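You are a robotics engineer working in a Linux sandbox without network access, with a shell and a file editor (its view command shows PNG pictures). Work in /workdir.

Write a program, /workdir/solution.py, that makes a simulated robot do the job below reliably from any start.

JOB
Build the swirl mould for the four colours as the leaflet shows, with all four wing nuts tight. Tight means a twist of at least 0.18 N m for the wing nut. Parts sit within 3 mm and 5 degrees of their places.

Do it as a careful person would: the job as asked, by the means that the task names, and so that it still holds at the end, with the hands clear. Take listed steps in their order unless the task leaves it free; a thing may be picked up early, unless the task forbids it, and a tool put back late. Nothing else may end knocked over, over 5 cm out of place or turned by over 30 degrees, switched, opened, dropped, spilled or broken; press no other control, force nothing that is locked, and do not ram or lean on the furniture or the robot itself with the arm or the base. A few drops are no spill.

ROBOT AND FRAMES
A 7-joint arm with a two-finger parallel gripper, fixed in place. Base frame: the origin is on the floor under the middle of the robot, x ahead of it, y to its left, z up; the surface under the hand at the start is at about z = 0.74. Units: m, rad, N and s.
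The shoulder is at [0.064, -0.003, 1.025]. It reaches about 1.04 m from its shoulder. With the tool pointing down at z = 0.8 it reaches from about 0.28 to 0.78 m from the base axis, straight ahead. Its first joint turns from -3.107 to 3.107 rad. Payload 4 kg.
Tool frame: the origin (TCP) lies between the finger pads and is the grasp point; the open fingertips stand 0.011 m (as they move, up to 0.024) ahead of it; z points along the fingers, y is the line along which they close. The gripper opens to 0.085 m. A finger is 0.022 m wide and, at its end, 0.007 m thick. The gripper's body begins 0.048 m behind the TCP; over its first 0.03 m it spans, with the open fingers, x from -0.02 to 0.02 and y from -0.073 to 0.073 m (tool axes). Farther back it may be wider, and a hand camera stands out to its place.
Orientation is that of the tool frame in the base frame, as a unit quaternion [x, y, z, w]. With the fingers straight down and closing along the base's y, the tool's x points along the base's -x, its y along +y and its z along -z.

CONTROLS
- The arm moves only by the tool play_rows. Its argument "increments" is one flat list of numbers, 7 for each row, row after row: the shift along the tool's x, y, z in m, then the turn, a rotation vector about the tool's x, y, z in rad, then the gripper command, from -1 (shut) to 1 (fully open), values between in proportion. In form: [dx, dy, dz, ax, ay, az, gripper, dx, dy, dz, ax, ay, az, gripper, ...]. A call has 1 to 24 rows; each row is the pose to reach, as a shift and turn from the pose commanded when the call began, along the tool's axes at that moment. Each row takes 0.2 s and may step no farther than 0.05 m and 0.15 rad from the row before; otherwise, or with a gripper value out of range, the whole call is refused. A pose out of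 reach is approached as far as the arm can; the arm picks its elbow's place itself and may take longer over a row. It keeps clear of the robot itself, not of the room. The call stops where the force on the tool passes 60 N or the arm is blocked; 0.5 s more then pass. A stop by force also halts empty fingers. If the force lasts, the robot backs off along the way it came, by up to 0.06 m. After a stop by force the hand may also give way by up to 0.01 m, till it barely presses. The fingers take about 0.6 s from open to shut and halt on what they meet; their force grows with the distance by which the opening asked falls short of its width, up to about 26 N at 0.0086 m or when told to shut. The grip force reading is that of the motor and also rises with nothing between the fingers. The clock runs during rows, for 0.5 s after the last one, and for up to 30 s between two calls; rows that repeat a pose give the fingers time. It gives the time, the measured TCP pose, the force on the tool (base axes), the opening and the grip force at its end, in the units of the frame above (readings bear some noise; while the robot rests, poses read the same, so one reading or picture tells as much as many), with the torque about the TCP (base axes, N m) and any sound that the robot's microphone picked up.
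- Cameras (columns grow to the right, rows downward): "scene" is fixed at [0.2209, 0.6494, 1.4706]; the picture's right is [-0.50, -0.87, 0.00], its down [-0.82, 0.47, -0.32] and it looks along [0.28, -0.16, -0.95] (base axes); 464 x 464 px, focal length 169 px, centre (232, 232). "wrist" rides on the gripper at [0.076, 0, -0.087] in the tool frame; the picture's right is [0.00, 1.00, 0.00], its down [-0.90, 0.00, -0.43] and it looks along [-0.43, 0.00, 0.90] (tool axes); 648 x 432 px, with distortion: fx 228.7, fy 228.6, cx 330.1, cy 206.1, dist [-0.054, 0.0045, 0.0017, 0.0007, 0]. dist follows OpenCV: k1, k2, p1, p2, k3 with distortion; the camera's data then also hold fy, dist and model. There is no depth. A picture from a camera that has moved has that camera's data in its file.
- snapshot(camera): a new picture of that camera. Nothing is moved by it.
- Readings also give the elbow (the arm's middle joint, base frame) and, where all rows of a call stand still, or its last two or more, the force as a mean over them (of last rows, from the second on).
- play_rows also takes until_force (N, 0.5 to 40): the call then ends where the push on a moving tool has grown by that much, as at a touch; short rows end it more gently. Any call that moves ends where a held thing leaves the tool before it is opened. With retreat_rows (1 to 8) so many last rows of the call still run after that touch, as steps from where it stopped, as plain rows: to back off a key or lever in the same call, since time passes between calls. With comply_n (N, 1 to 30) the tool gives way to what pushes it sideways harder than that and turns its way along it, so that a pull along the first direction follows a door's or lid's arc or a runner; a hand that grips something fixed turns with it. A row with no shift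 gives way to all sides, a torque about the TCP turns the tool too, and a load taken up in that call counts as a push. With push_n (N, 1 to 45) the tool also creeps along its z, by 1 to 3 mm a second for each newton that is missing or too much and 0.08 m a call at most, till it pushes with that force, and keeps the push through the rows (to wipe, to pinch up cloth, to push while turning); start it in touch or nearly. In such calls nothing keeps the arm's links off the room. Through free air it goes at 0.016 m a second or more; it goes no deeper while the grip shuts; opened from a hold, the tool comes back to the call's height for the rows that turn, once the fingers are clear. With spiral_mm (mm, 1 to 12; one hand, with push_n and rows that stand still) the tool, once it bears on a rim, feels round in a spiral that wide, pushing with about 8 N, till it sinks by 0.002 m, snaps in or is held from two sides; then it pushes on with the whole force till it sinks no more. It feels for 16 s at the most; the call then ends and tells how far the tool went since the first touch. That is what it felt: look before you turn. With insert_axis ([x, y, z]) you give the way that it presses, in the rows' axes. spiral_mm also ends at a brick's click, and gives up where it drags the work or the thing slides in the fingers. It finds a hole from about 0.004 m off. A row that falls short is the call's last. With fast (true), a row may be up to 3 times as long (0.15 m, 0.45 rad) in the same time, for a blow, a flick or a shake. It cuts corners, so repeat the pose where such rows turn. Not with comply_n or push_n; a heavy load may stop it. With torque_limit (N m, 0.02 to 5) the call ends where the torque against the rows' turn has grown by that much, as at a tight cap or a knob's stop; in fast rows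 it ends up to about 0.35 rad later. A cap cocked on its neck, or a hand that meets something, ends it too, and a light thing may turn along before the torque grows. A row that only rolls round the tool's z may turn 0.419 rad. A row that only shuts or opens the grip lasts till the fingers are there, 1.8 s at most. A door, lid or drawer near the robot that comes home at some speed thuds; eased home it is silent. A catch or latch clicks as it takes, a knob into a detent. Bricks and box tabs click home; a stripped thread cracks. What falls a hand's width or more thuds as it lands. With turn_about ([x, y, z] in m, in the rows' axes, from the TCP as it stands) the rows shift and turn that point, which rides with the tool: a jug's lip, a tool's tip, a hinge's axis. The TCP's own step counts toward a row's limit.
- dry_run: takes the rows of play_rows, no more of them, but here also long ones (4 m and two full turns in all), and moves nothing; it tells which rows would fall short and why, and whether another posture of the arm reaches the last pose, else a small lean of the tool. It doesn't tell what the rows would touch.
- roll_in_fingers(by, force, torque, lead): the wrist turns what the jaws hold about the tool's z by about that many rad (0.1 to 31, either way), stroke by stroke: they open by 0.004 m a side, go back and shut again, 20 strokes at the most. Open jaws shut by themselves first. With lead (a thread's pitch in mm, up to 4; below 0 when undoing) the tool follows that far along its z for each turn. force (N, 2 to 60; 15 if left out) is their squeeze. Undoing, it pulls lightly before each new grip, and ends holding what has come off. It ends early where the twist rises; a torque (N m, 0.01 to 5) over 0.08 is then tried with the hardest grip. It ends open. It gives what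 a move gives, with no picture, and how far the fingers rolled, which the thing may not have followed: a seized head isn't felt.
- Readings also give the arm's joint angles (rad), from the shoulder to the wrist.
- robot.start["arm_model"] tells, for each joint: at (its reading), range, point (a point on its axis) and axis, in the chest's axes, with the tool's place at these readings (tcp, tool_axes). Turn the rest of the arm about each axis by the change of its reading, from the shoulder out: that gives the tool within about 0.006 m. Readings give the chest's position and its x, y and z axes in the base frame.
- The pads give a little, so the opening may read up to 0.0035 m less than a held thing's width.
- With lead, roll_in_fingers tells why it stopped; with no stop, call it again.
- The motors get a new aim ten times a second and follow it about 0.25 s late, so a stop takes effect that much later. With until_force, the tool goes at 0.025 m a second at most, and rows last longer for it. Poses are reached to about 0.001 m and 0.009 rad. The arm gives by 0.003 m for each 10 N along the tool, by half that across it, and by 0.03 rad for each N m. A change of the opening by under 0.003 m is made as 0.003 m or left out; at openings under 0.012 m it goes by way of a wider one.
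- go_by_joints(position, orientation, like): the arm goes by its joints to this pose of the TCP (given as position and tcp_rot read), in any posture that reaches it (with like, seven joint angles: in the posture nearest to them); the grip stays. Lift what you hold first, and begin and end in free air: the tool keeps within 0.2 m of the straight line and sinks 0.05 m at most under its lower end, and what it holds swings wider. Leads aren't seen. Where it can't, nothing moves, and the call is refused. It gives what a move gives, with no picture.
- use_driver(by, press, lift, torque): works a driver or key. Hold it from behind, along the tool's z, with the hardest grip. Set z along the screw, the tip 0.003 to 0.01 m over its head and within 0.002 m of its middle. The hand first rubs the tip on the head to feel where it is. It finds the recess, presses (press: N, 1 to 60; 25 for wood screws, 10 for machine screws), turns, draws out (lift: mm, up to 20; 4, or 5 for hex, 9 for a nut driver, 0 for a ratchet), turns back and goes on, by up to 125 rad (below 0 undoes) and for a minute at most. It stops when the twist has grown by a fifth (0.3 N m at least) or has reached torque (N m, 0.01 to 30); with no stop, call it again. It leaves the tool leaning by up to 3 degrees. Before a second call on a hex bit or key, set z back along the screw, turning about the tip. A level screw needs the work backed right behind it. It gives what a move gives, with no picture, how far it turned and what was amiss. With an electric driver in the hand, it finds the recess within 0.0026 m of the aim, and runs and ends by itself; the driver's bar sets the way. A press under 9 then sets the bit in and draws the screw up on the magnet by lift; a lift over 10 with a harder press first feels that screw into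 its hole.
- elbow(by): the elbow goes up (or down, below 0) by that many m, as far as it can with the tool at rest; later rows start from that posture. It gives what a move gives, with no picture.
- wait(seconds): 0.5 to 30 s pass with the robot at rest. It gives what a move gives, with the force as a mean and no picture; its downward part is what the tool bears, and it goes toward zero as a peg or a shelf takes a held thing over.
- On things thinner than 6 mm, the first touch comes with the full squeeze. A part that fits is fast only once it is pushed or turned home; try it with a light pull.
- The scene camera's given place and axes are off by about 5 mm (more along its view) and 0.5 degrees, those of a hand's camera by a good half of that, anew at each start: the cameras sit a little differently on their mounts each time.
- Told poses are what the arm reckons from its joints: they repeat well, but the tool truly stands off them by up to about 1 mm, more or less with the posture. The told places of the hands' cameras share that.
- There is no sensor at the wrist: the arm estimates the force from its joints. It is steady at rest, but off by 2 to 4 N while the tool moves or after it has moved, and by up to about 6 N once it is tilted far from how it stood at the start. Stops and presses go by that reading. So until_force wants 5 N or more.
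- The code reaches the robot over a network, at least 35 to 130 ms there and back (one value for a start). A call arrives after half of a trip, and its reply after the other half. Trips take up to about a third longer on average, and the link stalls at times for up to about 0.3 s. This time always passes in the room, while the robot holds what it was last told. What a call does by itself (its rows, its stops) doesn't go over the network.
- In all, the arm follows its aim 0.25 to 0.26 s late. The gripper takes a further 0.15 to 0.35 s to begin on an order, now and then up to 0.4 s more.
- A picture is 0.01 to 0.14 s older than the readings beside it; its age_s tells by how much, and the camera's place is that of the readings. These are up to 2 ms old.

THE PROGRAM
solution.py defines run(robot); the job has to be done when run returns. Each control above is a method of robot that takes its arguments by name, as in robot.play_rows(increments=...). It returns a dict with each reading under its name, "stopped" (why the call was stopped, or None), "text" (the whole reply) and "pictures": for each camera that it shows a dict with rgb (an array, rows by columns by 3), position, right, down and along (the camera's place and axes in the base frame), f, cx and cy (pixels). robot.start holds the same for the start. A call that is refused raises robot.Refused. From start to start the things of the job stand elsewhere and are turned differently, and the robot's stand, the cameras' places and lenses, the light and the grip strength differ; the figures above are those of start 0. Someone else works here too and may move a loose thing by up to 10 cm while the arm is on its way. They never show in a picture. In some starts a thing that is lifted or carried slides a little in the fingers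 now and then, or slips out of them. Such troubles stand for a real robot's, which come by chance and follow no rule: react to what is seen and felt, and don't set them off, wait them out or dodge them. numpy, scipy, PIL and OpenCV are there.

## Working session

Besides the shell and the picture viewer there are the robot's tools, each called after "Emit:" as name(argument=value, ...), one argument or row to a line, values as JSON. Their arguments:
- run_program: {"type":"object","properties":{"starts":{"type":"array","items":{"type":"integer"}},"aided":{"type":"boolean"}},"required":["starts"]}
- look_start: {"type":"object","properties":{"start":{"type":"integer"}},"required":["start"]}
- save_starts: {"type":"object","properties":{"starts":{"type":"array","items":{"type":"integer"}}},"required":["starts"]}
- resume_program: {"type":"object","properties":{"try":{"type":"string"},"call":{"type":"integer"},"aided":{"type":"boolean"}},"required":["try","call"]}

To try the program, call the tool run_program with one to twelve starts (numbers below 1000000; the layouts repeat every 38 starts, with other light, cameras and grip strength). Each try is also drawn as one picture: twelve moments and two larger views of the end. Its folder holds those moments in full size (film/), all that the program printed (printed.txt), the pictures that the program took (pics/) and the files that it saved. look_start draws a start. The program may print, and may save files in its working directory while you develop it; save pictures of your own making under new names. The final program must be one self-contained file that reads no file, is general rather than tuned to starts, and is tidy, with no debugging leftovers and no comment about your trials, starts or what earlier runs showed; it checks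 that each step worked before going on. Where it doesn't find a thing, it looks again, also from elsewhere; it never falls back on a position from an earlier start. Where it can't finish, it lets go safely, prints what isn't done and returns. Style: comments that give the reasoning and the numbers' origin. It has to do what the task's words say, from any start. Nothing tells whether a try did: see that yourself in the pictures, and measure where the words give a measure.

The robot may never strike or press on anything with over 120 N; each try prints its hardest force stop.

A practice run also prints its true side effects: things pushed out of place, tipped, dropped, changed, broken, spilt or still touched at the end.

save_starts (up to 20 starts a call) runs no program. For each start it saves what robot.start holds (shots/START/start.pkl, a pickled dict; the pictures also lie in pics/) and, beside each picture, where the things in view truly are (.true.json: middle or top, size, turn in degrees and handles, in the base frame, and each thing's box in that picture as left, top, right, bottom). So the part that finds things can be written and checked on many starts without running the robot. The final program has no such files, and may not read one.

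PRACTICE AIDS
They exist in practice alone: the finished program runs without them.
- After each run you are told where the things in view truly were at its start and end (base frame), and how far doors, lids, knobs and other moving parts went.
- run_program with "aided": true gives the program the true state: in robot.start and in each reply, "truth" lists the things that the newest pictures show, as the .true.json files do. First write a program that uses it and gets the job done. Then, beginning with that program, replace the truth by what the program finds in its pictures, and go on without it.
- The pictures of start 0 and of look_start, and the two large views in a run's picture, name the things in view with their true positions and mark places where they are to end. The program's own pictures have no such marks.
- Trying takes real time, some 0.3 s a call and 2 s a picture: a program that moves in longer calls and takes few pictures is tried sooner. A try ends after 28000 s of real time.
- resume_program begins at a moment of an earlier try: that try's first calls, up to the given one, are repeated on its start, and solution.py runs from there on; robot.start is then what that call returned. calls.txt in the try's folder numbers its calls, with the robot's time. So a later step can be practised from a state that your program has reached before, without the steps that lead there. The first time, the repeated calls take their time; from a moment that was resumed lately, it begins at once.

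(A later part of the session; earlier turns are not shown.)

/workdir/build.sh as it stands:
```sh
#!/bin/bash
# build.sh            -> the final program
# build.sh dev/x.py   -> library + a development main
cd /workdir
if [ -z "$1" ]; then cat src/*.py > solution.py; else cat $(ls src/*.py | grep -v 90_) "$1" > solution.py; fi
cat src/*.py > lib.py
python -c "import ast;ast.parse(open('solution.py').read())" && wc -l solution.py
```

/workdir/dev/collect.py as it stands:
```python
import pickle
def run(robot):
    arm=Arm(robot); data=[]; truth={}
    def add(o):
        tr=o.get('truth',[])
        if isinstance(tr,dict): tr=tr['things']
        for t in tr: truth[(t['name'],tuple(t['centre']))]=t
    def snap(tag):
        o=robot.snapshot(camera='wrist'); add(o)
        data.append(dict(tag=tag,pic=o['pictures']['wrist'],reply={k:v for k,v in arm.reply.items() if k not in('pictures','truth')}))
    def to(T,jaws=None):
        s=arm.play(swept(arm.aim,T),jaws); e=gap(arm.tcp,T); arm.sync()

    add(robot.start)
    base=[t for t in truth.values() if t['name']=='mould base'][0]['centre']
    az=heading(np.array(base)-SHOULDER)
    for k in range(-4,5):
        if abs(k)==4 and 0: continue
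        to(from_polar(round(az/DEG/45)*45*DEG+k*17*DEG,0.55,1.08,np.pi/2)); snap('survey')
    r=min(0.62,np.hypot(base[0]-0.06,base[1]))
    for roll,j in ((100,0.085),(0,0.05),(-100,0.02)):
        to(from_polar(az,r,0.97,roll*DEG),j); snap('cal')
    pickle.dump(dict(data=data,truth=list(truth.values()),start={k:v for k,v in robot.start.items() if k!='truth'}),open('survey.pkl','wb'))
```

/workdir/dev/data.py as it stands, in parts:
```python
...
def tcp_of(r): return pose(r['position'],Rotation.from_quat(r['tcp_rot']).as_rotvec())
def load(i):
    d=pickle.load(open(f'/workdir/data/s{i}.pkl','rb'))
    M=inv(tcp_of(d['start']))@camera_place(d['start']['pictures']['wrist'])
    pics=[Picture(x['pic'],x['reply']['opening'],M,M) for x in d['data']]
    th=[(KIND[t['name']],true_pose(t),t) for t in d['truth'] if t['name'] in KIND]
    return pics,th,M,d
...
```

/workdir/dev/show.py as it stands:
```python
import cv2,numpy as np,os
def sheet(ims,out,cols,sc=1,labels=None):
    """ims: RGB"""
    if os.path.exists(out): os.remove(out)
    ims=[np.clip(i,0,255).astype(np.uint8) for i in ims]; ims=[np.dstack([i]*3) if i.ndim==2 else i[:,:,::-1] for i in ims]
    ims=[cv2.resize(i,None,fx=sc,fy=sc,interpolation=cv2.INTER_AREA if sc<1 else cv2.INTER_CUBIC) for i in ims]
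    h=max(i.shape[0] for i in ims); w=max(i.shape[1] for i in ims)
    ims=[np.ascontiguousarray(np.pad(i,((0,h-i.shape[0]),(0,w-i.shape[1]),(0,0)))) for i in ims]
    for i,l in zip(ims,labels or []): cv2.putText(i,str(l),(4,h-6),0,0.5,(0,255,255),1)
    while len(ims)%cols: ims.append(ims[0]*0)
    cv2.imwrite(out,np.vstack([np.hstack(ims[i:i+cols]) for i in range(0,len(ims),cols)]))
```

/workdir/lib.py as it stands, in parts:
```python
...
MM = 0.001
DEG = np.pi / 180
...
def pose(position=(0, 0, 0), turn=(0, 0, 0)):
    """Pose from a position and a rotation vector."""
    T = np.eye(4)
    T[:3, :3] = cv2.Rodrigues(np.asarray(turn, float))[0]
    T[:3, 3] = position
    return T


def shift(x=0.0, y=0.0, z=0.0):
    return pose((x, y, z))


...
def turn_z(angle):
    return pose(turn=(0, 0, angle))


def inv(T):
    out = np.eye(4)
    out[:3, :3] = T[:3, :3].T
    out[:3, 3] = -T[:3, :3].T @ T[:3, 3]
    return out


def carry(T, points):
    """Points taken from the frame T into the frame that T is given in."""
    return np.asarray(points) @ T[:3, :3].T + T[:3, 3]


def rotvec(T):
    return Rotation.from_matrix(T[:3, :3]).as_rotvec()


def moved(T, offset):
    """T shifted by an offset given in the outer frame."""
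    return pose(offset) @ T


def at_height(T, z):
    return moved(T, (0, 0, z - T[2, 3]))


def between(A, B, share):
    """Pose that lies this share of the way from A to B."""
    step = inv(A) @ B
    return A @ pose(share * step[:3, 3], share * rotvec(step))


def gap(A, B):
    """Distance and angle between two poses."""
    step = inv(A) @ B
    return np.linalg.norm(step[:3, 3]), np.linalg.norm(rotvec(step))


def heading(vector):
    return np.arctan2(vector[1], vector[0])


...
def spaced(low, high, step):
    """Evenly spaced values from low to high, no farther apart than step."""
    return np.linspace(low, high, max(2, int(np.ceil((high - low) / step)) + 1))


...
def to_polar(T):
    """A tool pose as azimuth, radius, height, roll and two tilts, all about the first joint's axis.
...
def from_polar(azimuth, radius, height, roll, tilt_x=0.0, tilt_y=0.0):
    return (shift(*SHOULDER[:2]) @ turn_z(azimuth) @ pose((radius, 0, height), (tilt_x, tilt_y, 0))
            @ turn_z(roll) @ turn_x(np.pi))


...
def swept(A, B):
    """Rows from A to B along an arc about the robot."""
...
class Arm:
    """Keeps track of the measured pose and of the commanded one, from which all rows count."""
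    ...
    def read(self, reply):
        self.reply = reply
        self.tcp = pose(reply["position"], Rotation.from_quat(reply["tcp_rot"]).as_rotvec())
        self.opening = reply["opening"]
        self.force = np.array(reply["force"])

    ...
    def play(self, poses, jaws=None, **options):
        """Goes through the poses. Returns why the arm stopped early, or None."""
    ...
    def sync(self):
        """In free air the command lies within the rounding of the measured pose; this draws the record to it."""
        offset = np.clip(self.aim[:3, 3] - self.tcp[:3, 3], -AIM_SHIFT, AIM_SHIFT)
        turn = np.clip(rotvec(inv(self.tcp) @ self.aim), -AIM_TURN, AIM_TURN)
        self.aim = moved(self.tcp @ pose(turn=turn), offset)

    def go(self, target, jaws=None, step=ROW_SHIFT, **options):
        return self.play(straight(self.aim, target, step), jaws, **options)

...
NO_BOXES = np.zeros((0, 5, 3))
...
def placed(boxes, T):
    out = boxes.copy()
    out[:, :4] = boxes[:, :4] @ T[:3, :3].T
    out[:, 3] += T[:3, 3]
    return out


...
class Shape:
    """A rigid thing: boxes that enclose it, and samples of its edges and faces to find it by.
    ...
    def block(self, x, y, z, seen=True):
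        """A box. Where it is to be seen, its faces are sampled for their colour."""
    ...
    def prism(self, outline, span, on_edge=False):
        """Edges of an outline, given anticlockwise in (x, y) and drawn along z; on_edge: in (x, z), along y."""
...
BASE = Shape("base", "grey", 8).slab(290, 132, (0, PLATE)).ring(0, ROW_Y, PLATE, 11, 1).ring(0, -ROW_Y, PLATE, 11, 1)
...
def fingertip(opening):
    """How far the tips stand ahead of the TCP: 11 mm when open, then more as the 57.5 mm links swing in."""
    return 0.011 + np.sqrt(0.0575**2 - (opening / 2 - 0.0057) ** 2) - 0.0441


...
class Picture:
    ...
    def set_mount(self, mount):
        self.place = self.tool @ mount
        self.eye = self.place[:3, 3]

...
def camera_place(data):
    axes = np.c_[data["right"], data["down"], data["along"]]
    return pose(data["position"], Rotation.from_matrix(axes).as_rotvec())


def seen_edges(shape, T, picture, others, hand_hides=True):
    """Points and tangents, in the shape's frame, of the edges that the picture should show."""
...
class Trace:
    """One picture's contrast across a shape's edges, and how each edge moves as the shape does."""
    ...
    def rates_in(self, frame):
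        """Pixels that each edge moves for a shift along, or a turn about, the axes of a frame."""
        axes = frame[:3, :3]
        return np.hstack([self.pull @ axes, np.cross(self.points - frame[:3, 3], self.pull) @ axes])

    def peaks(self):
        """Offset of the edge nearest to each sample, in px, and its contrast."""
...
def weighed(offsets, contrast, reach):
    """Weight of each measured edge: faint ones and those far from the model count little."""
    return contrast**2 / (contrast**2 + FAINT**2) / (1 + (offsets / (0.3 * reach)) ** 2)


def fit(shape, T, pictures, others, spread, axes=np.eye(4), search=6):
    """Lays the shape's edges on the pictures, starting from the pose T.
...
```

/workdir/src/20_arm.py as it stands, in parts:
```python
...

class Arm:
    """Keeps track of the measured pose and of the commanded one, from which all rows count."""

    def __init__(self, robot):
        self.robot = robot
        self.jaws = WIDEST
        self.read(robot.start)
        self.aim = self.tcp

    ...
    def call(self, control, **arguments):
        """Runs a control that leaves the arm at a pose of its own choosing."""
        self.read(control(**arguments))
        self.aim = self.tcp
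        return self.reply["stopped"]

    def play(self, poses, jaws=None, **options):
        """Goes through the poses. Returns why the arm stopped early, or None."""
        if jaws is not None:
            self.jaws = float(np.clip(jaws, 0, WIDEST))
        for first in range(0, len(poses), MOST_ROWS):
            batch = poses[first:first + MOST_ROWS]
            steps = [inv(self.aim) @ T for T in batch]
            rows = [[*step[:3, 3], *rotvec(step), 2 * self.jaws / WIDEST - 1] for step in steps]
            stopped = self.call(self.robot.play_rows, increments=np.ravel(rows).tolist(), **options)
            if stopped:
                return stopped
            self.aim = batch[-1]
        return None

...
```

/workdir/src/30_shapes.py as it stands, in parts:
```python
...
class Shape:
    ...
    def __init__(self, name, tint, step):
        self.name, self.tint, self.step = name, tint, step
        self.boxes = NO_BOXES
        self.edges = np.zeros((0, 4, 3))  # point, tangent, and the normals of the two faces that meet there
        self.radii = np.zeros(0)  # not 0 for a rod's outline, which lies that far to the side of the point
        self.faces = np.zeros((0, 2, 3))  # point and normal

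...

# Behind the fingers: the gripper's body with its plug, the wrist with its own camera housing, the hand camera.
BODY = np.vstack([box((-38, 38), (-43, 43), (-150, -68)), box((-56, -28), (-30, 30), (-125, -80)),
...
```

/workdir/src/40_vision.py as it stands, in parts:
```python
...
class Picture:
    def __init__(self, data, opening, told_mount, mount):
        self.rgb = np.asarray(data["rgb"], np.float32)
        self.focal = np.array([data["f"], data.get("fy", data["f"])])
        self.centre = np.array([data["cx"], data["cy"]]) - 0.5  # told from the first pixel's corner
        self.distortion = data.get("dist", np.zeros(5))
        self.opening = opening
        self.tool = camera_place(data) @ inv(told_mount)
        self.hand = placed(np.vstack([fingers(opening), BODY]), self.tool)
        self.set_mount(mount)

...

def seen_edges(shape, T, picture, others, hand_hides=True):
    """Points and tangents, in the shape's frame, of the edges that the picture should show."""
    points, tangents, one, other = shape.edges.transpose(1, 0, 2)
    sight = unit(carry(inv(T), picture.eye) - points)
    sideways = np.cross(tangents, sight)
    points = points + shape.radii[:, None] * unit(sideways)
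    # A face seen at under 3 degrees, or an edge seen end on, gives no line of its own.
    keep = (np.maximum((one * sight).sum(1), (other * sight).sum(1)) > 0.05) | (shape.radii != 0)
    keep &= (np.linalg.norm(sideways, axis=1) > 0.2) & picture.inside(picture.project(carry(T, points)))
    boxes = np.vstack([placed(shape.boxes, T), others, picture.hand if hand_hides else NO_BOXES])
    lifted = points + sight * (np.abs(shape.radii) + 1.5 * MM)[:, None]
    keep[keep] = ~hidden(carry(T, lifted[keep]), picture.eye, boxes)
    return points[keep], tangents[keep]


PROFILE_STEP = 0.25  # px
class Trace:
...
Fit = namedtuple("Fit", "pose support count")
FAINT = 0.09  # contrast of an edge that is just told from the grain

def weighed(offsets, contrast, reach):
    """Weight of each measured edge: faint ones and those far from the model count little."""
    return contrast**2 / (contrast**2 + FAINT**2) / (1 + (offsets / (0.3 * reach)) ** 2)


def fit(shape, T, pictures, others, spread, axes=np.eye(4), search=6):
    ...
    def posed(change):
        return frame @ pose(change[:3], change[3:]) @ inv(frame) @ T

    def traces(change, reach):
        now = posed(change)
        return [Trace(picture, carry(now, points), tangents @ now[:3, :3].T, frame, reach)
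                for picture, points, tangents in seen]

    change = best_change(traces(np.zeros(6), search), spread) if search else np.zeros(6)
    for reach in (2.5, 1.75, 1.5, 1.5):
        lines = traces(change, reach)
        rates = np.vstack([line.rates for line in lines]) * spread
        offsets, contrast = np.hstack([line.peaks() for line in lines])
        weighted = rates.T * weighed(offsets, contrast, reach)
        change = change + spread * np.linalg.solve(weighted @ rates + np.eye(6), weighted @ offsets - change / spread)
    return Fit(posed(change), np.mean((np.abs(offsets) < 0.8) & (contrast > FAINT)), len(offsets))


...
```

View /workdir/v/a.png

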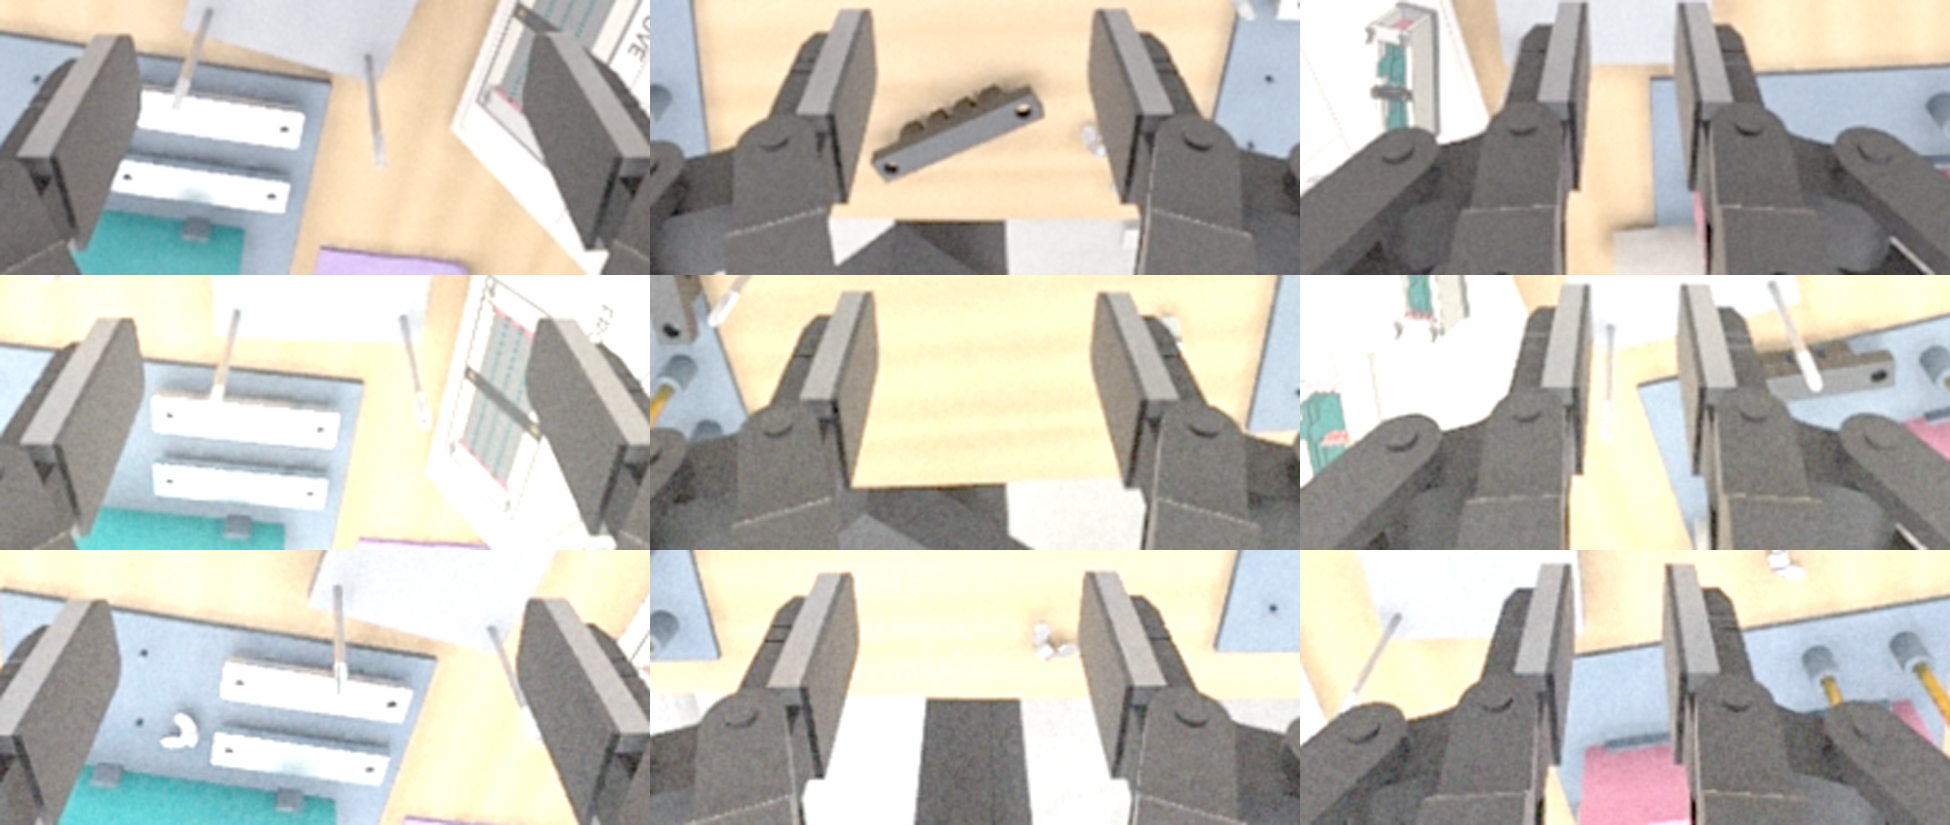

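```bash
cd /workdir; cat > dev/t3.py <<'EOF'
from data import *
def pads(opening,g):
    hw,t,dt,L,di,r=g
    inner,tip=opening/2/MM+di,fingertip(opening)/MM+dt
    s=Shape('pads','black',1.5)
    for span in ((inner,inner+t),(-inner-t,-inner)):
        s.prism([(-hw,tip-L),(hw,tip-L),(hw,tip-r),(hw-r,tip),(-hw+r,tip),(-hw,tip-r)],span,True)
        s.block((-hw+1,hw-1),span,(tip-L,tip-1),False)
    return s
def handeye(pics,th,M,zs=0.0003):
    k=[i for i,x in enumerate(th) if x[0] is BASE][0]
    o=np.vstack([placed(x[0].boxes,x[1]) for j,x in enumerate(th) if j!=k]); B0=th[k][1]
    B=fit(BASE,B0,pics[:9],o,[.003,.003,.003,.01,.01,.01]).pose
    n=len(pics); x=np.zeros(12+6*n)
    sp=np.r_[[.003]*3,[.006]*3,.005,.005,zs,.001,.001,.02,([.0004]*3+[.0007]*3)*n]
    B=at_height(pose(B[:3,3],(0,0,heading(B[:3,0]))),0.74)
    tools=[p.tool for p in pics]
    for reach in (10,8,6,4,3,2,1.5,1.5,1.5):
        J=[];R=[];W=[]
        Bn=B@pose(x[6:9],x[9:12])
        for i,p in enumerate(pics):
            p.tool=tools[i]@pose(x[12+6*i:15+6*i],x[15+6*i:18+6*i]); p.set_mount(M@pose(x[:3],x[3:6]))
            P,D=seen_edges(BASE,Bn,p,o)
            if len(P)<30: continue
            l=Trace(p,carry(Bn,P),D@Bn[:3,:3].T,Bn,reach); j=np.zeros((len(P),len(x)))
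            j[:,:6]=-l.rates_in(p.place); j[:,6:12]=l.rates; j[:,12+6*i:18+6*i]=-l.rates_in(p.tool)*(reach<3.5)
            of,c=l.peaks(); J.append(j*sp); R.append(of); W.append(weighed(of,c,reach)*4)
        J,R,W=np.vstack(J),np.hstack(R),np.hstack(W)
        x=x+sp*np.linalg.solve((J.T*W)@J+np.eye(len(x)),(J.T*W)@R-x/sp)
    for p,t in zip(pics,tools): p.tool=t; p.set_mount(M@pose(x[:3],x[3:6]))
    return M@pose(x[:3],x[3:6]),Bn,B0,np.median(abs(R)),x[12:].reshape(-1,6)
if __name__=='__main__':
  out={}
  for i in range(12):
    pics,th,M,d=load(i)
    M1,B,B0,r,e=handeye(pics,th,M); out[i]=M1
    T=[]
    for sel in (pics[:10],pics[10:11],pics[11:]):
        s=pads(sel[0].opening,(11,6.5,0,37.5,0,2)); 
        ps=[]
        for p in sel: p.hand=NO_BOXES; p.tool=np.eye(4); p.set_mount(M1); ps.append(p)
        f=fit(s,np.eye(4),ps,NO_BOXES,[.002,.002,.002,1e-4,1e-4,1e-4]); T+=[f.pose[:3,3]*1000,round(f.support,2)]
    print(i,np.round((M1[:3,3]-M[:3,3])*1000,1),np.round(rotvec(inv(M)@M1)/DEG,2),np.round((B[:3,3]-B0[:3,3])*1000,1),round(r,2),*[np.round(t,2) for t in T])
  pickle.dump(out,open('dev/mounts.pkl','wb'))
EOF
python dev/t3.py
```

```text
0 [-0.7 -0.9 -3.7] [ 0.06 -0.2   0.02] [ 1.   0.1 -0. ] 0.18 [-0.07 -0.05  0.65] 0.66 [ 0.23 -0.07  0.  ] 0.79 [ 0.67 -0.07 -0.24] 0.78
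1 [-1.7 -0.1 -1.8] [ 0.32 -0.06 -0.12] [ 0.   0.4 -0. ] 0.16 [-0.08  0.29  0.44] 0.68 [ 0.4   0.3  -0.29] 0.8 [ 0.94  0.3  -0.84] 0.72
2 [ 0.6 -2.5 -2.7] [ 0.06  0.13 -0.09] [ 0.8  0.3 -0. ] 0.16 [-0.28  0.27  0.5 ] 0.7 [ 0.18  0.26 -0.14] 0.8 [ 0.62  0.25 -0.74] 0.76
3 [ 0.7  1.9 -1.5] [ 0.14  0.14 -0.22] [-1.1  0.1 -0. ] 0.22 [ 0.33 -0.15  0.49] 0.64 [ 0.75 -0.15 -0.18] 0.71 [ 1.37 -0.16 -0.88] 0.74
4 [-0.5  1.1 -1.6] [-0.14 -0.24 -0.02] [-0.4 -0.2 -0. ] 0.16 [0.33 0.02 0.25] 0.69 [0.11 0.06 0.47] 0.81 [-0.04  0.05  0.49] 0.8
5 [-1.1  1.6  2. ] [0.13 0.15 0.14] [0.9 0.1 0. ] 0.17 [-0.22  0.54  1.2 ] 0.73 [-0.7   0.54  1.71] 0.83 [-0.6   0.51  1.46] 0.83
6 [-3.7  0.4  0.2] [ 0.06 -0.12 -0.21] [ 0.2 -0.8  0. ] 0.16 [-0.47 -0.14 -0.04] 0.7 [-0.65 -0.17  0.11] 0.8 [-0.91 -0.2   0.36] 0.79
7 [-0.9 -3.1  2.9] [ 0.12 -0.29  0.  ] [-0.5  0.4  0. ] 0.16 [ 0.23  0.67 -0.11] 0.76 [ 0.2   0.64 -0.1 ] 0.85 [ 0.66  0.65 -0.64] 0.75
8 [ 5.2 -0.3 -7.9] [-0.15 -0.13 -0.34] [ 1.3  1.2 -0.1] 0.16 [0.47 0.14 0.75] 0.66 [0.78 0.11 0.25] 0.8 [ 1.44  0.09 -0.55] 0.77
9 [ 1.  -0.2 -0. ] [0.19 0.1  0.07] [-0.8 -0.6 -0. ] 0.16 [-0.19 -0.4   0.36] 0.66 [ 0.14 -0.38  0.03] 0.8 [ 0.89 -0.37 -0.99] 0.72
10 [-1.1  1.9  1.6] [ 0.31  0.24 -0.24] [ 0.1 -0.3  0. ] 0.17 [-0.15 -0.5   0.28] 0.73 [ 0.3  -0.52 -0.3 ] 0.81 [ 0.83 -0.51 -0.91] 0.79
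11 [ 0.9  0.1 -4.7] [-0.01 -0.08 -0.2 ] [-0.4  0.3 -0. ] 0.17 [-0.04  0.63  0.65] 0.65 [ 0.46  0.62 -0.13] 0.8 [ 1.16  0.62 -1.02] 0.77
```

```bash
cd /workdir; cat > dev/t4.py <<'EOF'
from data import *
for i in (0,7):
    pics,th,M,d=load(i)
    Ms=[inv(tcp_of(x['reply']))@camera_place(x['pic']) for x in d['data']]
    Mm=pose(np.mean([m[:3,3] for m in Ms],0),Rotation.from_matrix([m[:3,:3] for m in Ms]).mean().as_rotvec())
    for x in d['data'][:9]:
        a=to_polar(tcp_of(x['reply'])); b=to_polar(camera_place(x['pic'])@inv(Mm))
        print(i,np.round(a[1:3]*1000,1),np.round(b[1:3]*1000,1),np.round(a[3:]/DEG,2),np.round(b[3:]/DEG,2),np.round((tcp_of(x['reply'])[:3,3]-(camera_place(x['pic'])@inv(Mm))[:3,3])*1000,2),x['pic']['age_s'])
EOF
python dev/t4.py
cat > dev/e1.py <<'EOF'
def run(robot):
    np.set_printoptions(suppress=True,linewidth=200,precision=2)
    arm=Arm(robot); T=from_polar(0.7,0.42,0.95,0.5)
    arm.play(swept(arm.aim,T),0.0)
    def rep(tag):
        c=camera_place(robot.snapshot(camera='wrist')['pictures']['wrist'])@inv(shift(0.0764,0,-0.0861))
        print(tag,(arm.tcp[:3,3]-T[:3,3])*1000,(c[:3,3]-T[:3,3])*1000 if 0 else '',rotvec(inv(T)@arm.tcp)/DEG,arm.force,arm.reply['stopped'])
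    def rep(tag): print(tag,(arm.tcp[:3,3]-T[:3,3])*1000,rotvec(inv(T)@arm.tcp)/DEG,arm.force,arm.reply['stopped'])
    rep('arr')
    for k in range(2): arm.read(robot.wait(seconds=0.5)); rep('wait')
    for k in range(1,9): arm.play([moved(T,(0.0003*k,0,0))]*2); rep('x%.1f'%(0.3*k))
    for k in range(1,6): arm.play([T@turn_z(0.2*DEG*k)]*2); rep('yaw%.1f'%(0.2*k))
    T=at_height(T,0.74+fingertip(0))
    arm.go(moved(T,(0,0,0.008))); rep('low')
    arm.play([moved(T,(0,0,0.008-0.001*k)) for k in range(1,16)],until_force=6); rep('touch'); print(arm.reply['text'][:300])
    arm.play([arm.aim]*2); rep('zero')
    arm.go(moved(arm.aim,(0,0,0.02))); rep('up20')
    arm.sync(); arm.go(moved(T,(0,0,0.008))); rep('low')
    for z in (2,1,0,-1,-2,-3,-4): arm.play([moved(T,(0,0,z*0.001))]*3); rep('z%d'%z)
    arm.go(moved(T,(0,0,0.03))); rep('up30')
    arm.play([moved(T,(0,0,0.03-0.004*k)) for k in range(1,12)],until_force=6); rep('touchfast')
    arm.go(moved(arm.aim,(0,0,0.02))); rep('up20')
EOF
./build.sh dev/e1.py
```

```text
0 [ 549.2 1080. ] [ 549.5 1079.6] [90.28  0.13 -0.22] [90.19  0.29 -0.23] [-0.18  0.38  0.41] 0.109
0 [ 550.3 1080.4] [ 550.8 1080.2] [90.   -0.09  0.08] [89.96  0.02 -0.05] [-0.56 -0.33  0.25] 0.101
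0 [ 550.7 1080.2] [ 550.8 1080.1] [89.85 -0.07  0.09] [89.86 -0.04  0.04] [-0.11  0.03  0.08] 0.103
0 [ 550.5 1079.8] [ 550.6 1080. ] [89.72 -0.26 -0.02] [89.82 -0.17 -0.  ] [-0.08 -0.04 -0.2 ] 0.095
0 [ 550.1 1079.6] [ 550.1 1079.6] [89.81 -0.26  0.02] [89.83 -0.33 -0.01] [-0.34  0.35 -0.01] 0.113
0 [ 550.8 1080.1] [ 550.6 1080.2] [90.01 -0.25  0.06] [89.98 -0.36 -0.06] [-0.05  0.23 -0.15] 0.082
0 [ 550.6 1079.3] [ 550.  1079.3] [89.68 -0.24  0.09] [89.72 -0.39  0.07] [0.29 0.52 0.  ] 0.108
0 [ 550.9 1080.1] [ 550.6 1080.3] [89.91 -0.34  0.02] [89.91 -0.37  0.06] [ 0.49  0.32 -0.16] 0.11
0 [ 550.1 1079.4] [ 549.7 1079.6] [90.06 -0.16 -0.2 ] [90.03 -0.33 -0.18] [ 0.21  0.56 -0.21] 0.102
7 [ 549.3 1079.4] [ 549.2 1079.8] [89.73  0.13  0.19] [89.84 -0.04  0.19] [ 0.33  0.43 -0.37] 0.034
7 [ 549.9 1079.7] [ 549.7 1079.6] [89.82 -0.08  0.08] [89.79 -0.09  0.16] [0.23 0.03 0.05] 0.034
7 [ 549.6 1080.3] [ 549.4 1080.1] [89.9  -0.07  0.09] [89.9  -0.09  0.12] [ 0.24 -0.19  0.16] 0.025
7 [ 549.5 1079.2] [ 549.3 1079.2] [90.17 -0.22  0.14] [90.11 -0.17  0.19] [ 0.54 -0.62 -0.04] 0.026
7 [ 549.8 1080.1] [ 550.2 1080.3] [89.99 -0.15  0.06] [89.86 -0.16  0.1 ] [ 0.13 -0.58 -0.23] 0.026
7 [ 549.8 1080.3] [ 550.1 1080.3] [89.9  -0.25  0.06] [89.85 -0.13  0.06] [ 0.25 -0.46  0.01] 0.027
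7 [ 549.7 1080.6] [ 550.1 1080.3] [90.06 -0.24  0.09] [90.03 -0.14  0.05] [ 0.26 -0.38  0.29] 0.028
7 [ 549.9 1079.4] [ 550.2 1079.5] [89.81 -0.1   0.23] [89.84 -0.08  0.16] [-0.14 -0.22 -0.12] 0.018
7 [ 550.4 1079.5] [ 550.6 1079.4] [89.95 -0.14 -0.09] [90.01  0.   -0.24] [ 0.17 -0.22  0.09] 0.029
622 solution.py
```

Emit:
run_program(
  starts=[11],
  aided=true,
)

```text
start 11: the program ran to its end; ended at 38 s after 31 calls; force stops 0; side effects: none; picture: runs/011_start11/film.png
truly, at the start (base frame, m): mould base middle [0.555, 0.466, 0.796], turned -44.0 degrees; brass pin middle [0.23, 0.418, 0.798], turned -46.0 degrees; brass pin middle [0.273, 0.46, 0.798], turned -46.0 degrees; long mould wall middle [0.155, 0.713, 0.75], turned 44.0 degrees; long mould wall middle [0.225, 0.587, 0.783], turned 44.0 degrees; slotted mould end middle [0.217, 0.489, 0.783], turned 44.0 degrees; slotted mould end middle [0.324, 0.593, 0.783], turned 44.0 degrees; divider middle [0.705, 0.131, 0.796], turned 48.0 degrees; divider middle [0.734, 0.106, 0.796], turned -132.0 degrees; divider middle [0.762, 0.081, 0.796], turned 48.0 degrees; spacer comb middle [0.352, 0.384, 0.754], turned -85.0 degrees; clamp bar middle [0.66, 0.265, 0.76], turned -42.0 degrees; clamp bar middle [0.709, 0.222, 0.76], turned -42.0 degrees; wing nut middle [0.426, 0.253, 0.747], turned -146.0 degrees; wing nut middle [0.664, 0.132, 0.755], turned -145.0 degrees; wing nut middle [0.41, 0.172, 0.747], turned -52.0 degrees
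truly, at the end (base frame, m): mould base middle [0.555, 0.466, 0.796], turned -44.0 degrees; brass pin middle [0.23, 0.418, 0.798], turned -46.0 degrees; long mould wall middle [0.155, 0.713, 0.75], turned 44.0 degrees; long mould wall middle [0.225, 0.587, 0.783], turned 44.0 degrees; slotted mould end middle [0.217, 0.489, 0.783], turned 44.0 degrees; slotted mould end middle [0.324, 0.593, 0.783], turned 44.0 degrees; divider middle [0.705, 0.131, 0.796], turned 48.0 degrees; divider middle [0.734, 0.106, 0.796], turned -132.0 degrees; divider middle [0.762, 0.081, 0.796], turned 48.0 degrees; spacer comb middle [0.352, 0.384, 0.754], turned -85.0 degrees; clamp bar middle [0.66, 0.265, 0.76], turned -42.0 degrees; clamp bar middle [0.709, 0.222, 0.76], turned -42.0 degrees; wing nut middle [0.426, 0.253, 0.747], turned -146.0 degrees; wing nut middle [0.527, 0.254, 0.747], turned -102.0 degrees; mould wall board middle [0.246, 0.566, 0.756], turned -46.0 degrees; divider board middle [0.685, 0.149, 0.753], turned -42.0 degrees
.13  0.33 -0.2 ] [-0.06  0.09  0.1 ] [-1.1  0.  -0.7] None
x0.3 [-0.13  0.33 -0.2 ] [-0.06  0.09  0.1 ] [-1.1  0.1 -0.6] None
x0.6 [-0.13  0.33 -0.2 ] [-0.06  0.09  0.1 ] [-1.1  0.1 -0.7] None
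x0.9 [ 0.77 -0.37 -0.4 ] [-0.06  0.09  0.1 ] [-1.4  0.3 -0.6] None
x1.2 [ 0.77 -0.27 -0.4 ] [-0.06  0.09  0.1 ] [-1.4  0.3 -0.6] None
x1.5 [ 1.07  0.03 -0.2 ] [-0.06  0.09  0.1 ] [-1.5  0.3 -0.2] None
x1.8 [ 1.07  0.13 -0.2 ] [-0.06  0.09  0.1 ] [-1.4  0.3 -0.1] None
x2.1 [ 1.97 -0.27 -0.2 ] [-0.06  0.09  0.1 ] [-1.9  0.3  0. ] None
x2.4 [ 2.37  0.63 -0.1 ] [0.03 0.16 0.1 ] [-2.1  0.1  0.2] None
yaw0.2 [-0.03  0.23  0.4 ] [-0.06  0.09  0.1 ] [-1.3 -0.5  0.1] None
yaw0.4 [-0.03  0.23  0.4 ] [-0.06  0.09  0.52] [-1.3 -0.6  0.3] None
yaw0.6 [0.07 0.13 0.4 ] [-0.06  0.09  0.52] [-1.4 -0.6  0.3] None
yaw0.8 [-0.03  0.13  0.4 ] [-0.06  0.09  0.52] [-1.3 -0.5  0.2] None
yaw1.0 [-0.03  0.23  0.4 ] [-0.06  0.09  1.09] [-1.4 -0.2  0.3] None
low [-0.13 -0.07  7.38] [ 0.19 -0.28  0.1 ] [-0.4 -0.1 -1.4] None
touch [ 0.17  0.13 -0.22] [ 0.22 -0.12  0.1 ] [-0.4 -0.1 -0.7] stopped in row 12: the force on the tool changed by as much as was asked; the commanded pose now lies on the row's line, as far along as the tool got
time_s: 23.6
position: [0.3814, 0.2707, 0.7639]
tcp_rot: [0.826, 0.564, -0.002, -0.001]
force: [-0.4, -0.1, -0.7]
ft_torque: [-0.15, -0.08, 0.03]
opening: 0.0
finger_force: 21.4
joint angles: [0.586, 0.705, -0.159, 1.936, 0.206, 0.522, 0.311]
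elbow: [0.2891, 0.1461, 1.346]
joints allow a turn about 
zero [ 0.27  0.23 -0.22] [ 0.13 -0.19  0.1 ] [-0.3  0.1 -1. ] None
up20 [-0.23  0.03 19.38] [ 0.  -0.   0.1] [-0.9 -0.4 -1.4] None
low [-0.73  0.23  7.78] [ 0.06 -0.09  0.1 ] [-1.6 -0.6 -0.5] None
z2 [-0.53 -0.07  1.68] [ 0.  -0.   0.1] [-1.   0.1 -0.1] None
z1 [-0.63  0.03  0.98] [ 0.  -0.   0.1] [-0.7 -0.2  0. ] None
z0 [-0.63 -0.07 -0.52] [ 0.  -0.   0.1] [-0.8 -0.2 -0.1] None
z-1 [-0.43  0.23 -0.62] [ 0.  -0.   0.1] [-0.9 -0.4  2.6] None
z-2 [-0.43  0.23 -0.62] [ 0.  -0.   0.1] [-1.3 -0.7  4.7] None
z-3 [-0.43  0.23 -0.62] [ 0.  -0.   0.1] [-1.7 -1.1  6.9] None
z-4 [-0.43  0.23 -0.62] [ 0.  -0.   0.1] [-2.2 -1.5  9.1] None
up30 [-0.23  0.23 29.78] [-0.13  0.19 -0.06] [-1.5  0.2 -0.1] None
touchfast [-0.33 -0.07 -0.22] [-0.06  0.09 -0.06] [-1.7  0.9  0.4] stopped in row 10: the force on the tool changed by as much as was asked; the commanded pose now lies on the row's line, as far along as the tool got
up20 [-0.53  0.63 20.08] [-0.13  0.19 -0.06] [ 0.4 -0.5 -1.8] None
```

```bash
cd /workdir; python - <<'EOF'
import re
s=open('src/40_vision.py').read()
s=s.replace('''    def __init__(self, data, opening, told_mount, mount):''','''    def __init__(self, data, tool, opening, mount):''')
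s=s.replace('''        self.opening = opening
        self.tool = camera_place(data) @ inv(told_mount)
''','''        self.tool, self.opening = tool, opening
''')
s=s.replace('''def seen_edges(shape, T, picture, others, hand_hides=True):''','''def seen_edges(shape, T, picture, others):''')
s=s.replace('''    boxes = np.vstack([placed(shape.boxes, T), others, picture.hand if hand_hides else NO_BOXES])
''','''    boxes = np.vstack([placed(shape.boxes, T), others, NO_BOXES if shape.name == "pads" else picture.hand])
''')
s+='''def calibrate(pictures, mount, base=None, others=NO_BOXES):
    """The camera's true place on the hand, from pictures taken with open jaws.

    The finger pads fix where it sits. The base, which lies flat and stays put from one picture to
    the next, fixes how it is turned. The unknowns are six for the mount and six for the base.
    """
    spread = np.array([4 * MM] * 3 + [0.4 * DEG] * 3 + [5 * MM, 5 * MM, 1 * MM, 0.03 * DEG, 0.03 * DEG, 1 * DEG])
    change = np.zeros(12)
    shape = pads(pictures[0].opening)
    for reach in (12, 2.5, 2.5, 1.75, 1.5, 1.5):
        blocks = []
        for picture in pictures:
            picture.set_mount(mount @ pose(change[:3], change[3:6]))
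            targets = [(shape, picture.tool, NO_BOXES, 0)]
            if base is not None:
                targets.append((BASE, base @ pose(change[6:9], change[9:]), others, 1))
            for target, T, boxes, loose in targets:
                points, tangents = seen_edges(target, T, picture, boxes)
                if len(points) > 20:
                    line = Trace(picture, carry(T, points), tangents @ T[:3, :3].T, T, reach)
                    line.rates = np.hstack([-line.rates_in(picture.place), loose * line.rates])
                    blocks.append(line)
        change = settle(blocks, change, spread) if reach < 3 else best_change(blocks, spread / 2)
    return mount @ pose(change[:3], change[3:6])


'''
s=s.replace('''def weighed(offsets, contrast, reach):
    """Weight of each measured edge: faint ones and those far from the model count little."""
    return contrast**2 / (contrast**2 + FAINT**2) / (1 + (offsets / (0.3 * reach)) ** 2)
''','''def settle(lines, change, spread):
    """One step of least squares. Faint edges and those far from the model count little."""
    rates = np.vstack([line.rates for line in lines]) * spread
    offsets, contrast = np.hstack([line.peaks() for line in lines])
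    weighted = rates.T * contrast**2 / (contrast**2 + FAINT**2) / (1 + (offsets / (0.3 * lines[0].offsets[-1])) ** 2)
    return change + spread * np.linalg.solve(weighted @ rates + np.eye(len(spread)), weighted @ offsets - change / spread)


def best_change(lines, spread):
    """The change, within the spread, that brings most contrast under the edges: a narrowing random search."""
    rates = np.vstack([line.rates for line in lines])
    contrast = np.vstack([line.contrast for line in lines])
    some = slice(None, None, len(rates) // 500 + 1)
    rates, merit = rates[some], (contrast / (contrast + 2 * FAINT))[some]
    merit[:, [0, -1]] = 0
    rows, middle = np.arange(len(rates)), merit.shape[1] // 2
    random = np.random.default_rng(0)
    best = np.zeros((1, len(spread)))
    for scale in (1.0, 0.4, 0.15):
        trials = np.vstack([best, random.normal(best[random.integers(len(best), size=1200)], scale)])
        at = np.rint((trials * spread) @ rates.T / PROFILE_STEP + middle).astype(int).clip(0, 2 * middle)
        best = trials[np.argsort(0.002 * (trials**2).sum(1) - merit[rows, at].mean(1))[:12]]
    return best[0] * spread
''')
a=s.index('    for reach in (2.5, 1.75, 1.5, 1.5):\n        lines = traces'); b=s.index('def calibrate')
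s=s[:a]+'''    for reach in (2.5, 1.75, 1.5):
        change = settle(traces(change, reach), change, spread)
    lines = traces(change, 1.5)
    offsets, contrast = np.hstack([line.peaks() for line in lines])
    return Fit(posed(settle(lines, change, spread)), np.mean((np.abs(offsets) < 0.8) & (contrast > FAINT)), len(offsets))


'''+s[b:]
open('src/40_vision.py','w').write(s)
s=open('src/30_shapes.py').read()
s=s.replace('''# Behind the fingers:''','''def pads(opening):
    """The two pads as the hand camera sees them: 22 x 37.5 x 6.5, with rounded corners at the tip."""
    inner, tip = opening / 2 / MM, fingertip(opening) / MM
    shape = Shape("pads", "black", 2)
    for span in ((inner, inner + 6.5), (-inner - 6.5, -inner)):
        shape.prism([(-11, tip - 37.5), (11, tip - 37.5), (11, tip - 2), (9, tip), (-9, tip), (-11, tip - 2)], span, True)
        shape.block((-10, 10), span, (tip - 37.5, tip - 1), seen=False)
    return shape


# Behind the fingers:''')
open('src/30_shapes.py','w').write(s)
s=open('src/20_arm.py').read()
s=s.replace('''            stopped = self.call(self.robot.play_rows, increments=np.ravel(rows).tolist(), **options)
            if stopped:
                return stopped
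            self.aim = batch[-1]
''','''            start = self.aim
            stopped = self.call(self.robot.play_rows, increments=np.ravel(rows).tolist(), **options)
            if stopped:
                self.aim = nearest_on([start, *batch], self.tcp)
                return stopped
            self.aim = batch[-1]
''')
s=s.replace('''class Arm:''','''def nearest_on(path, T):
    """The pose on a path that lies nearest to T. After a stop, the command stands there."""
    poses = [between(A, B, share) for A, B in zip(path, path[1:])
             for share in spaced(0, 1, 0.25 * MM / max(gap(A, B)[0], 0.05 * gap(A, B)[1], MM))]
    return min(poses, key=lambda P: np.linalg.norm(P[:3, 3] - T[:3, 3]) + 0.05 * np.abs(P - T)[:3, :3].max())


class Arm:''')
open('src/20_arm.py','w').write(s)
s=open('dev/data.py').read()
s=s.replace("Picture(x['pic'],x['reply']['opening'],M,M)","Picture(x['pic'],tcp_of(x['reply']),x['reply']['opening'],M)")
open('dev/data.py','w').write(s)
s=open('dev/t3.py').read()
s=s.replace("W.append(weighed(of,c,reach)*4)","W.append(4*c**2/(c**2+FAINT**2)/(1+(of/(0.3*reach))**2))")
s=s[:s.index("if __name__")]+'''if __name__=='__main__':
  E=[]
  for i in range(12):
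    pics,th,M,d=load(i)
    M1,B,B0,r,e=handeye(pics,th,M)
    k=[i for i,x in enumerate(th) if x[0] is BASE][0]
    o=np.vstack([placed(x[0].boxes,x[1]) for j,x in enumerate(th) if j!=k])
    M2=calibrate(pics[:9],M)
    for p in pics: p.set_mount(M2)
    B2=fit(BASE,B0,pics[:9],o,[.003,.003,.001,.001,.001,.01]).pose
    B2=at_height(pose(B2[:3,3],(0,0,heading(B2[:3,0]))),0.74)
    M3=calibrate(pics[:9],M,B2,o)
    f=lambda A:np.r_[(A@inv(M1))[:3,3]*1000,rotvec(A@inv(M1))/DEG]
    E.append(f(M3))
    print(i,np.round(f(M),2),np.round(f(M2),2),np.round(f(M3),2))
  print(np.mean(E,0),np.std(E,0))
'''
open('dev/t3.py','w').write(s)
EOF
./build.sh dev/collect.py; python dev/t3.py
```

```text
668 solution.py
0 [ 0.68  1.06  3.77 -0.22 -0.24  0.03] [ 0.16 -0.25 -0.51 -0.07 -0.25  0.09] [ 0.19 -0.28 -0.49 -0.13 -0.11 -0.  ]
1 [ 1.4   0.39  1.19 -0.07 -0.38  0.15] [ 0.24 -0.07 -0.66 -0.02 -0.32  0.04] [ 0.3  -0.08 -0.65 -0.12 -0.06 -0.  ]
2 [-0.64  2.31  2.12  0.11 -0.19  0.19] [ 0.29 -0.14 -1.02  0.09 -0.29  0.08] [ 0.34 -0.16 -0.99 -0.1  -0.03 -0.03]
3 [-0.27 -2.16  1.19  0.08 -0.15  0.26] [ 0.29  0.41 -0.4   0.16  0.02  0.28] [ 0.29  0.31 -0.64 -0.04 -0.06  0.04]
4 [ 1.27 -0.57  1.68 -0.25  0.08 -0.05] [ 0.22 -0.   -0.36 -0.06 -0.15 -0.03] [ 0.24  0.   -0.36 -0.09 -0.06 -0.03]
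5 [ 0.77 -1.58 -1.83  0.27 -0.32 -0.01] [ 0.11 -0.37 -0.88 -0.02 -0.3   0.04] [ 0.17 -0.38 -0.87 -0.08 -0.04 -0.03]
6 [ 3.33 -0.34 -0.43 -0.01 -0.07  0.11] [ 0.18  0.1  -0.08  0.02 -0.16 -0.  ] [ 0.22  0.08 -0.07 -0.05 -0.01 -0.05]
7 [ 1.19  4.43 -3.14 -0.28 -0.11 -0.07] [ 0.2   0.07 -0.03  0.03 -0.11  0.06] [ 0.22  0.06 -0.02 -0.03 -0.03  0.  ]
8 [-4.74  0.2   8.1  -0.28 -0.03  0.27] [-0.25 -0.27  1.26 -0.29 -0.01  0.11] [-0.24 -0.45  0.83 -0.03  0.07 -0.12]
9 [-1.35 -0.14 -0.13  0.14 -0.18  0.07] [ 0.04  0.16 -0.29  0.08 -0.12  0.09] [ 0.06  0.14 -0.28 -0.04 -0.06 -0.01]
10 [ 0.65 -3.08 -2.26  0.14 -0.34  0.33] [ 0.1  -0.11 -0.58  0.06 -0.25  0.08] [ 0.15 -0.12 -0.56 -0.04 -0.02  0.  ]
11 [-1.03  0.82  4.88 -0.18 -0.06  0.17] [-0.08  0.21 -0.48 -0.04 -0.23 -0.02] [-0.04  0.22 -0.46 -0.01 -0.08  0.02]
[ 0.158 -0.056 -0.379 -0.063 -0.04  -0.017] [0.158 0.226 0.457 0.039 0.043 0.04 ]
```

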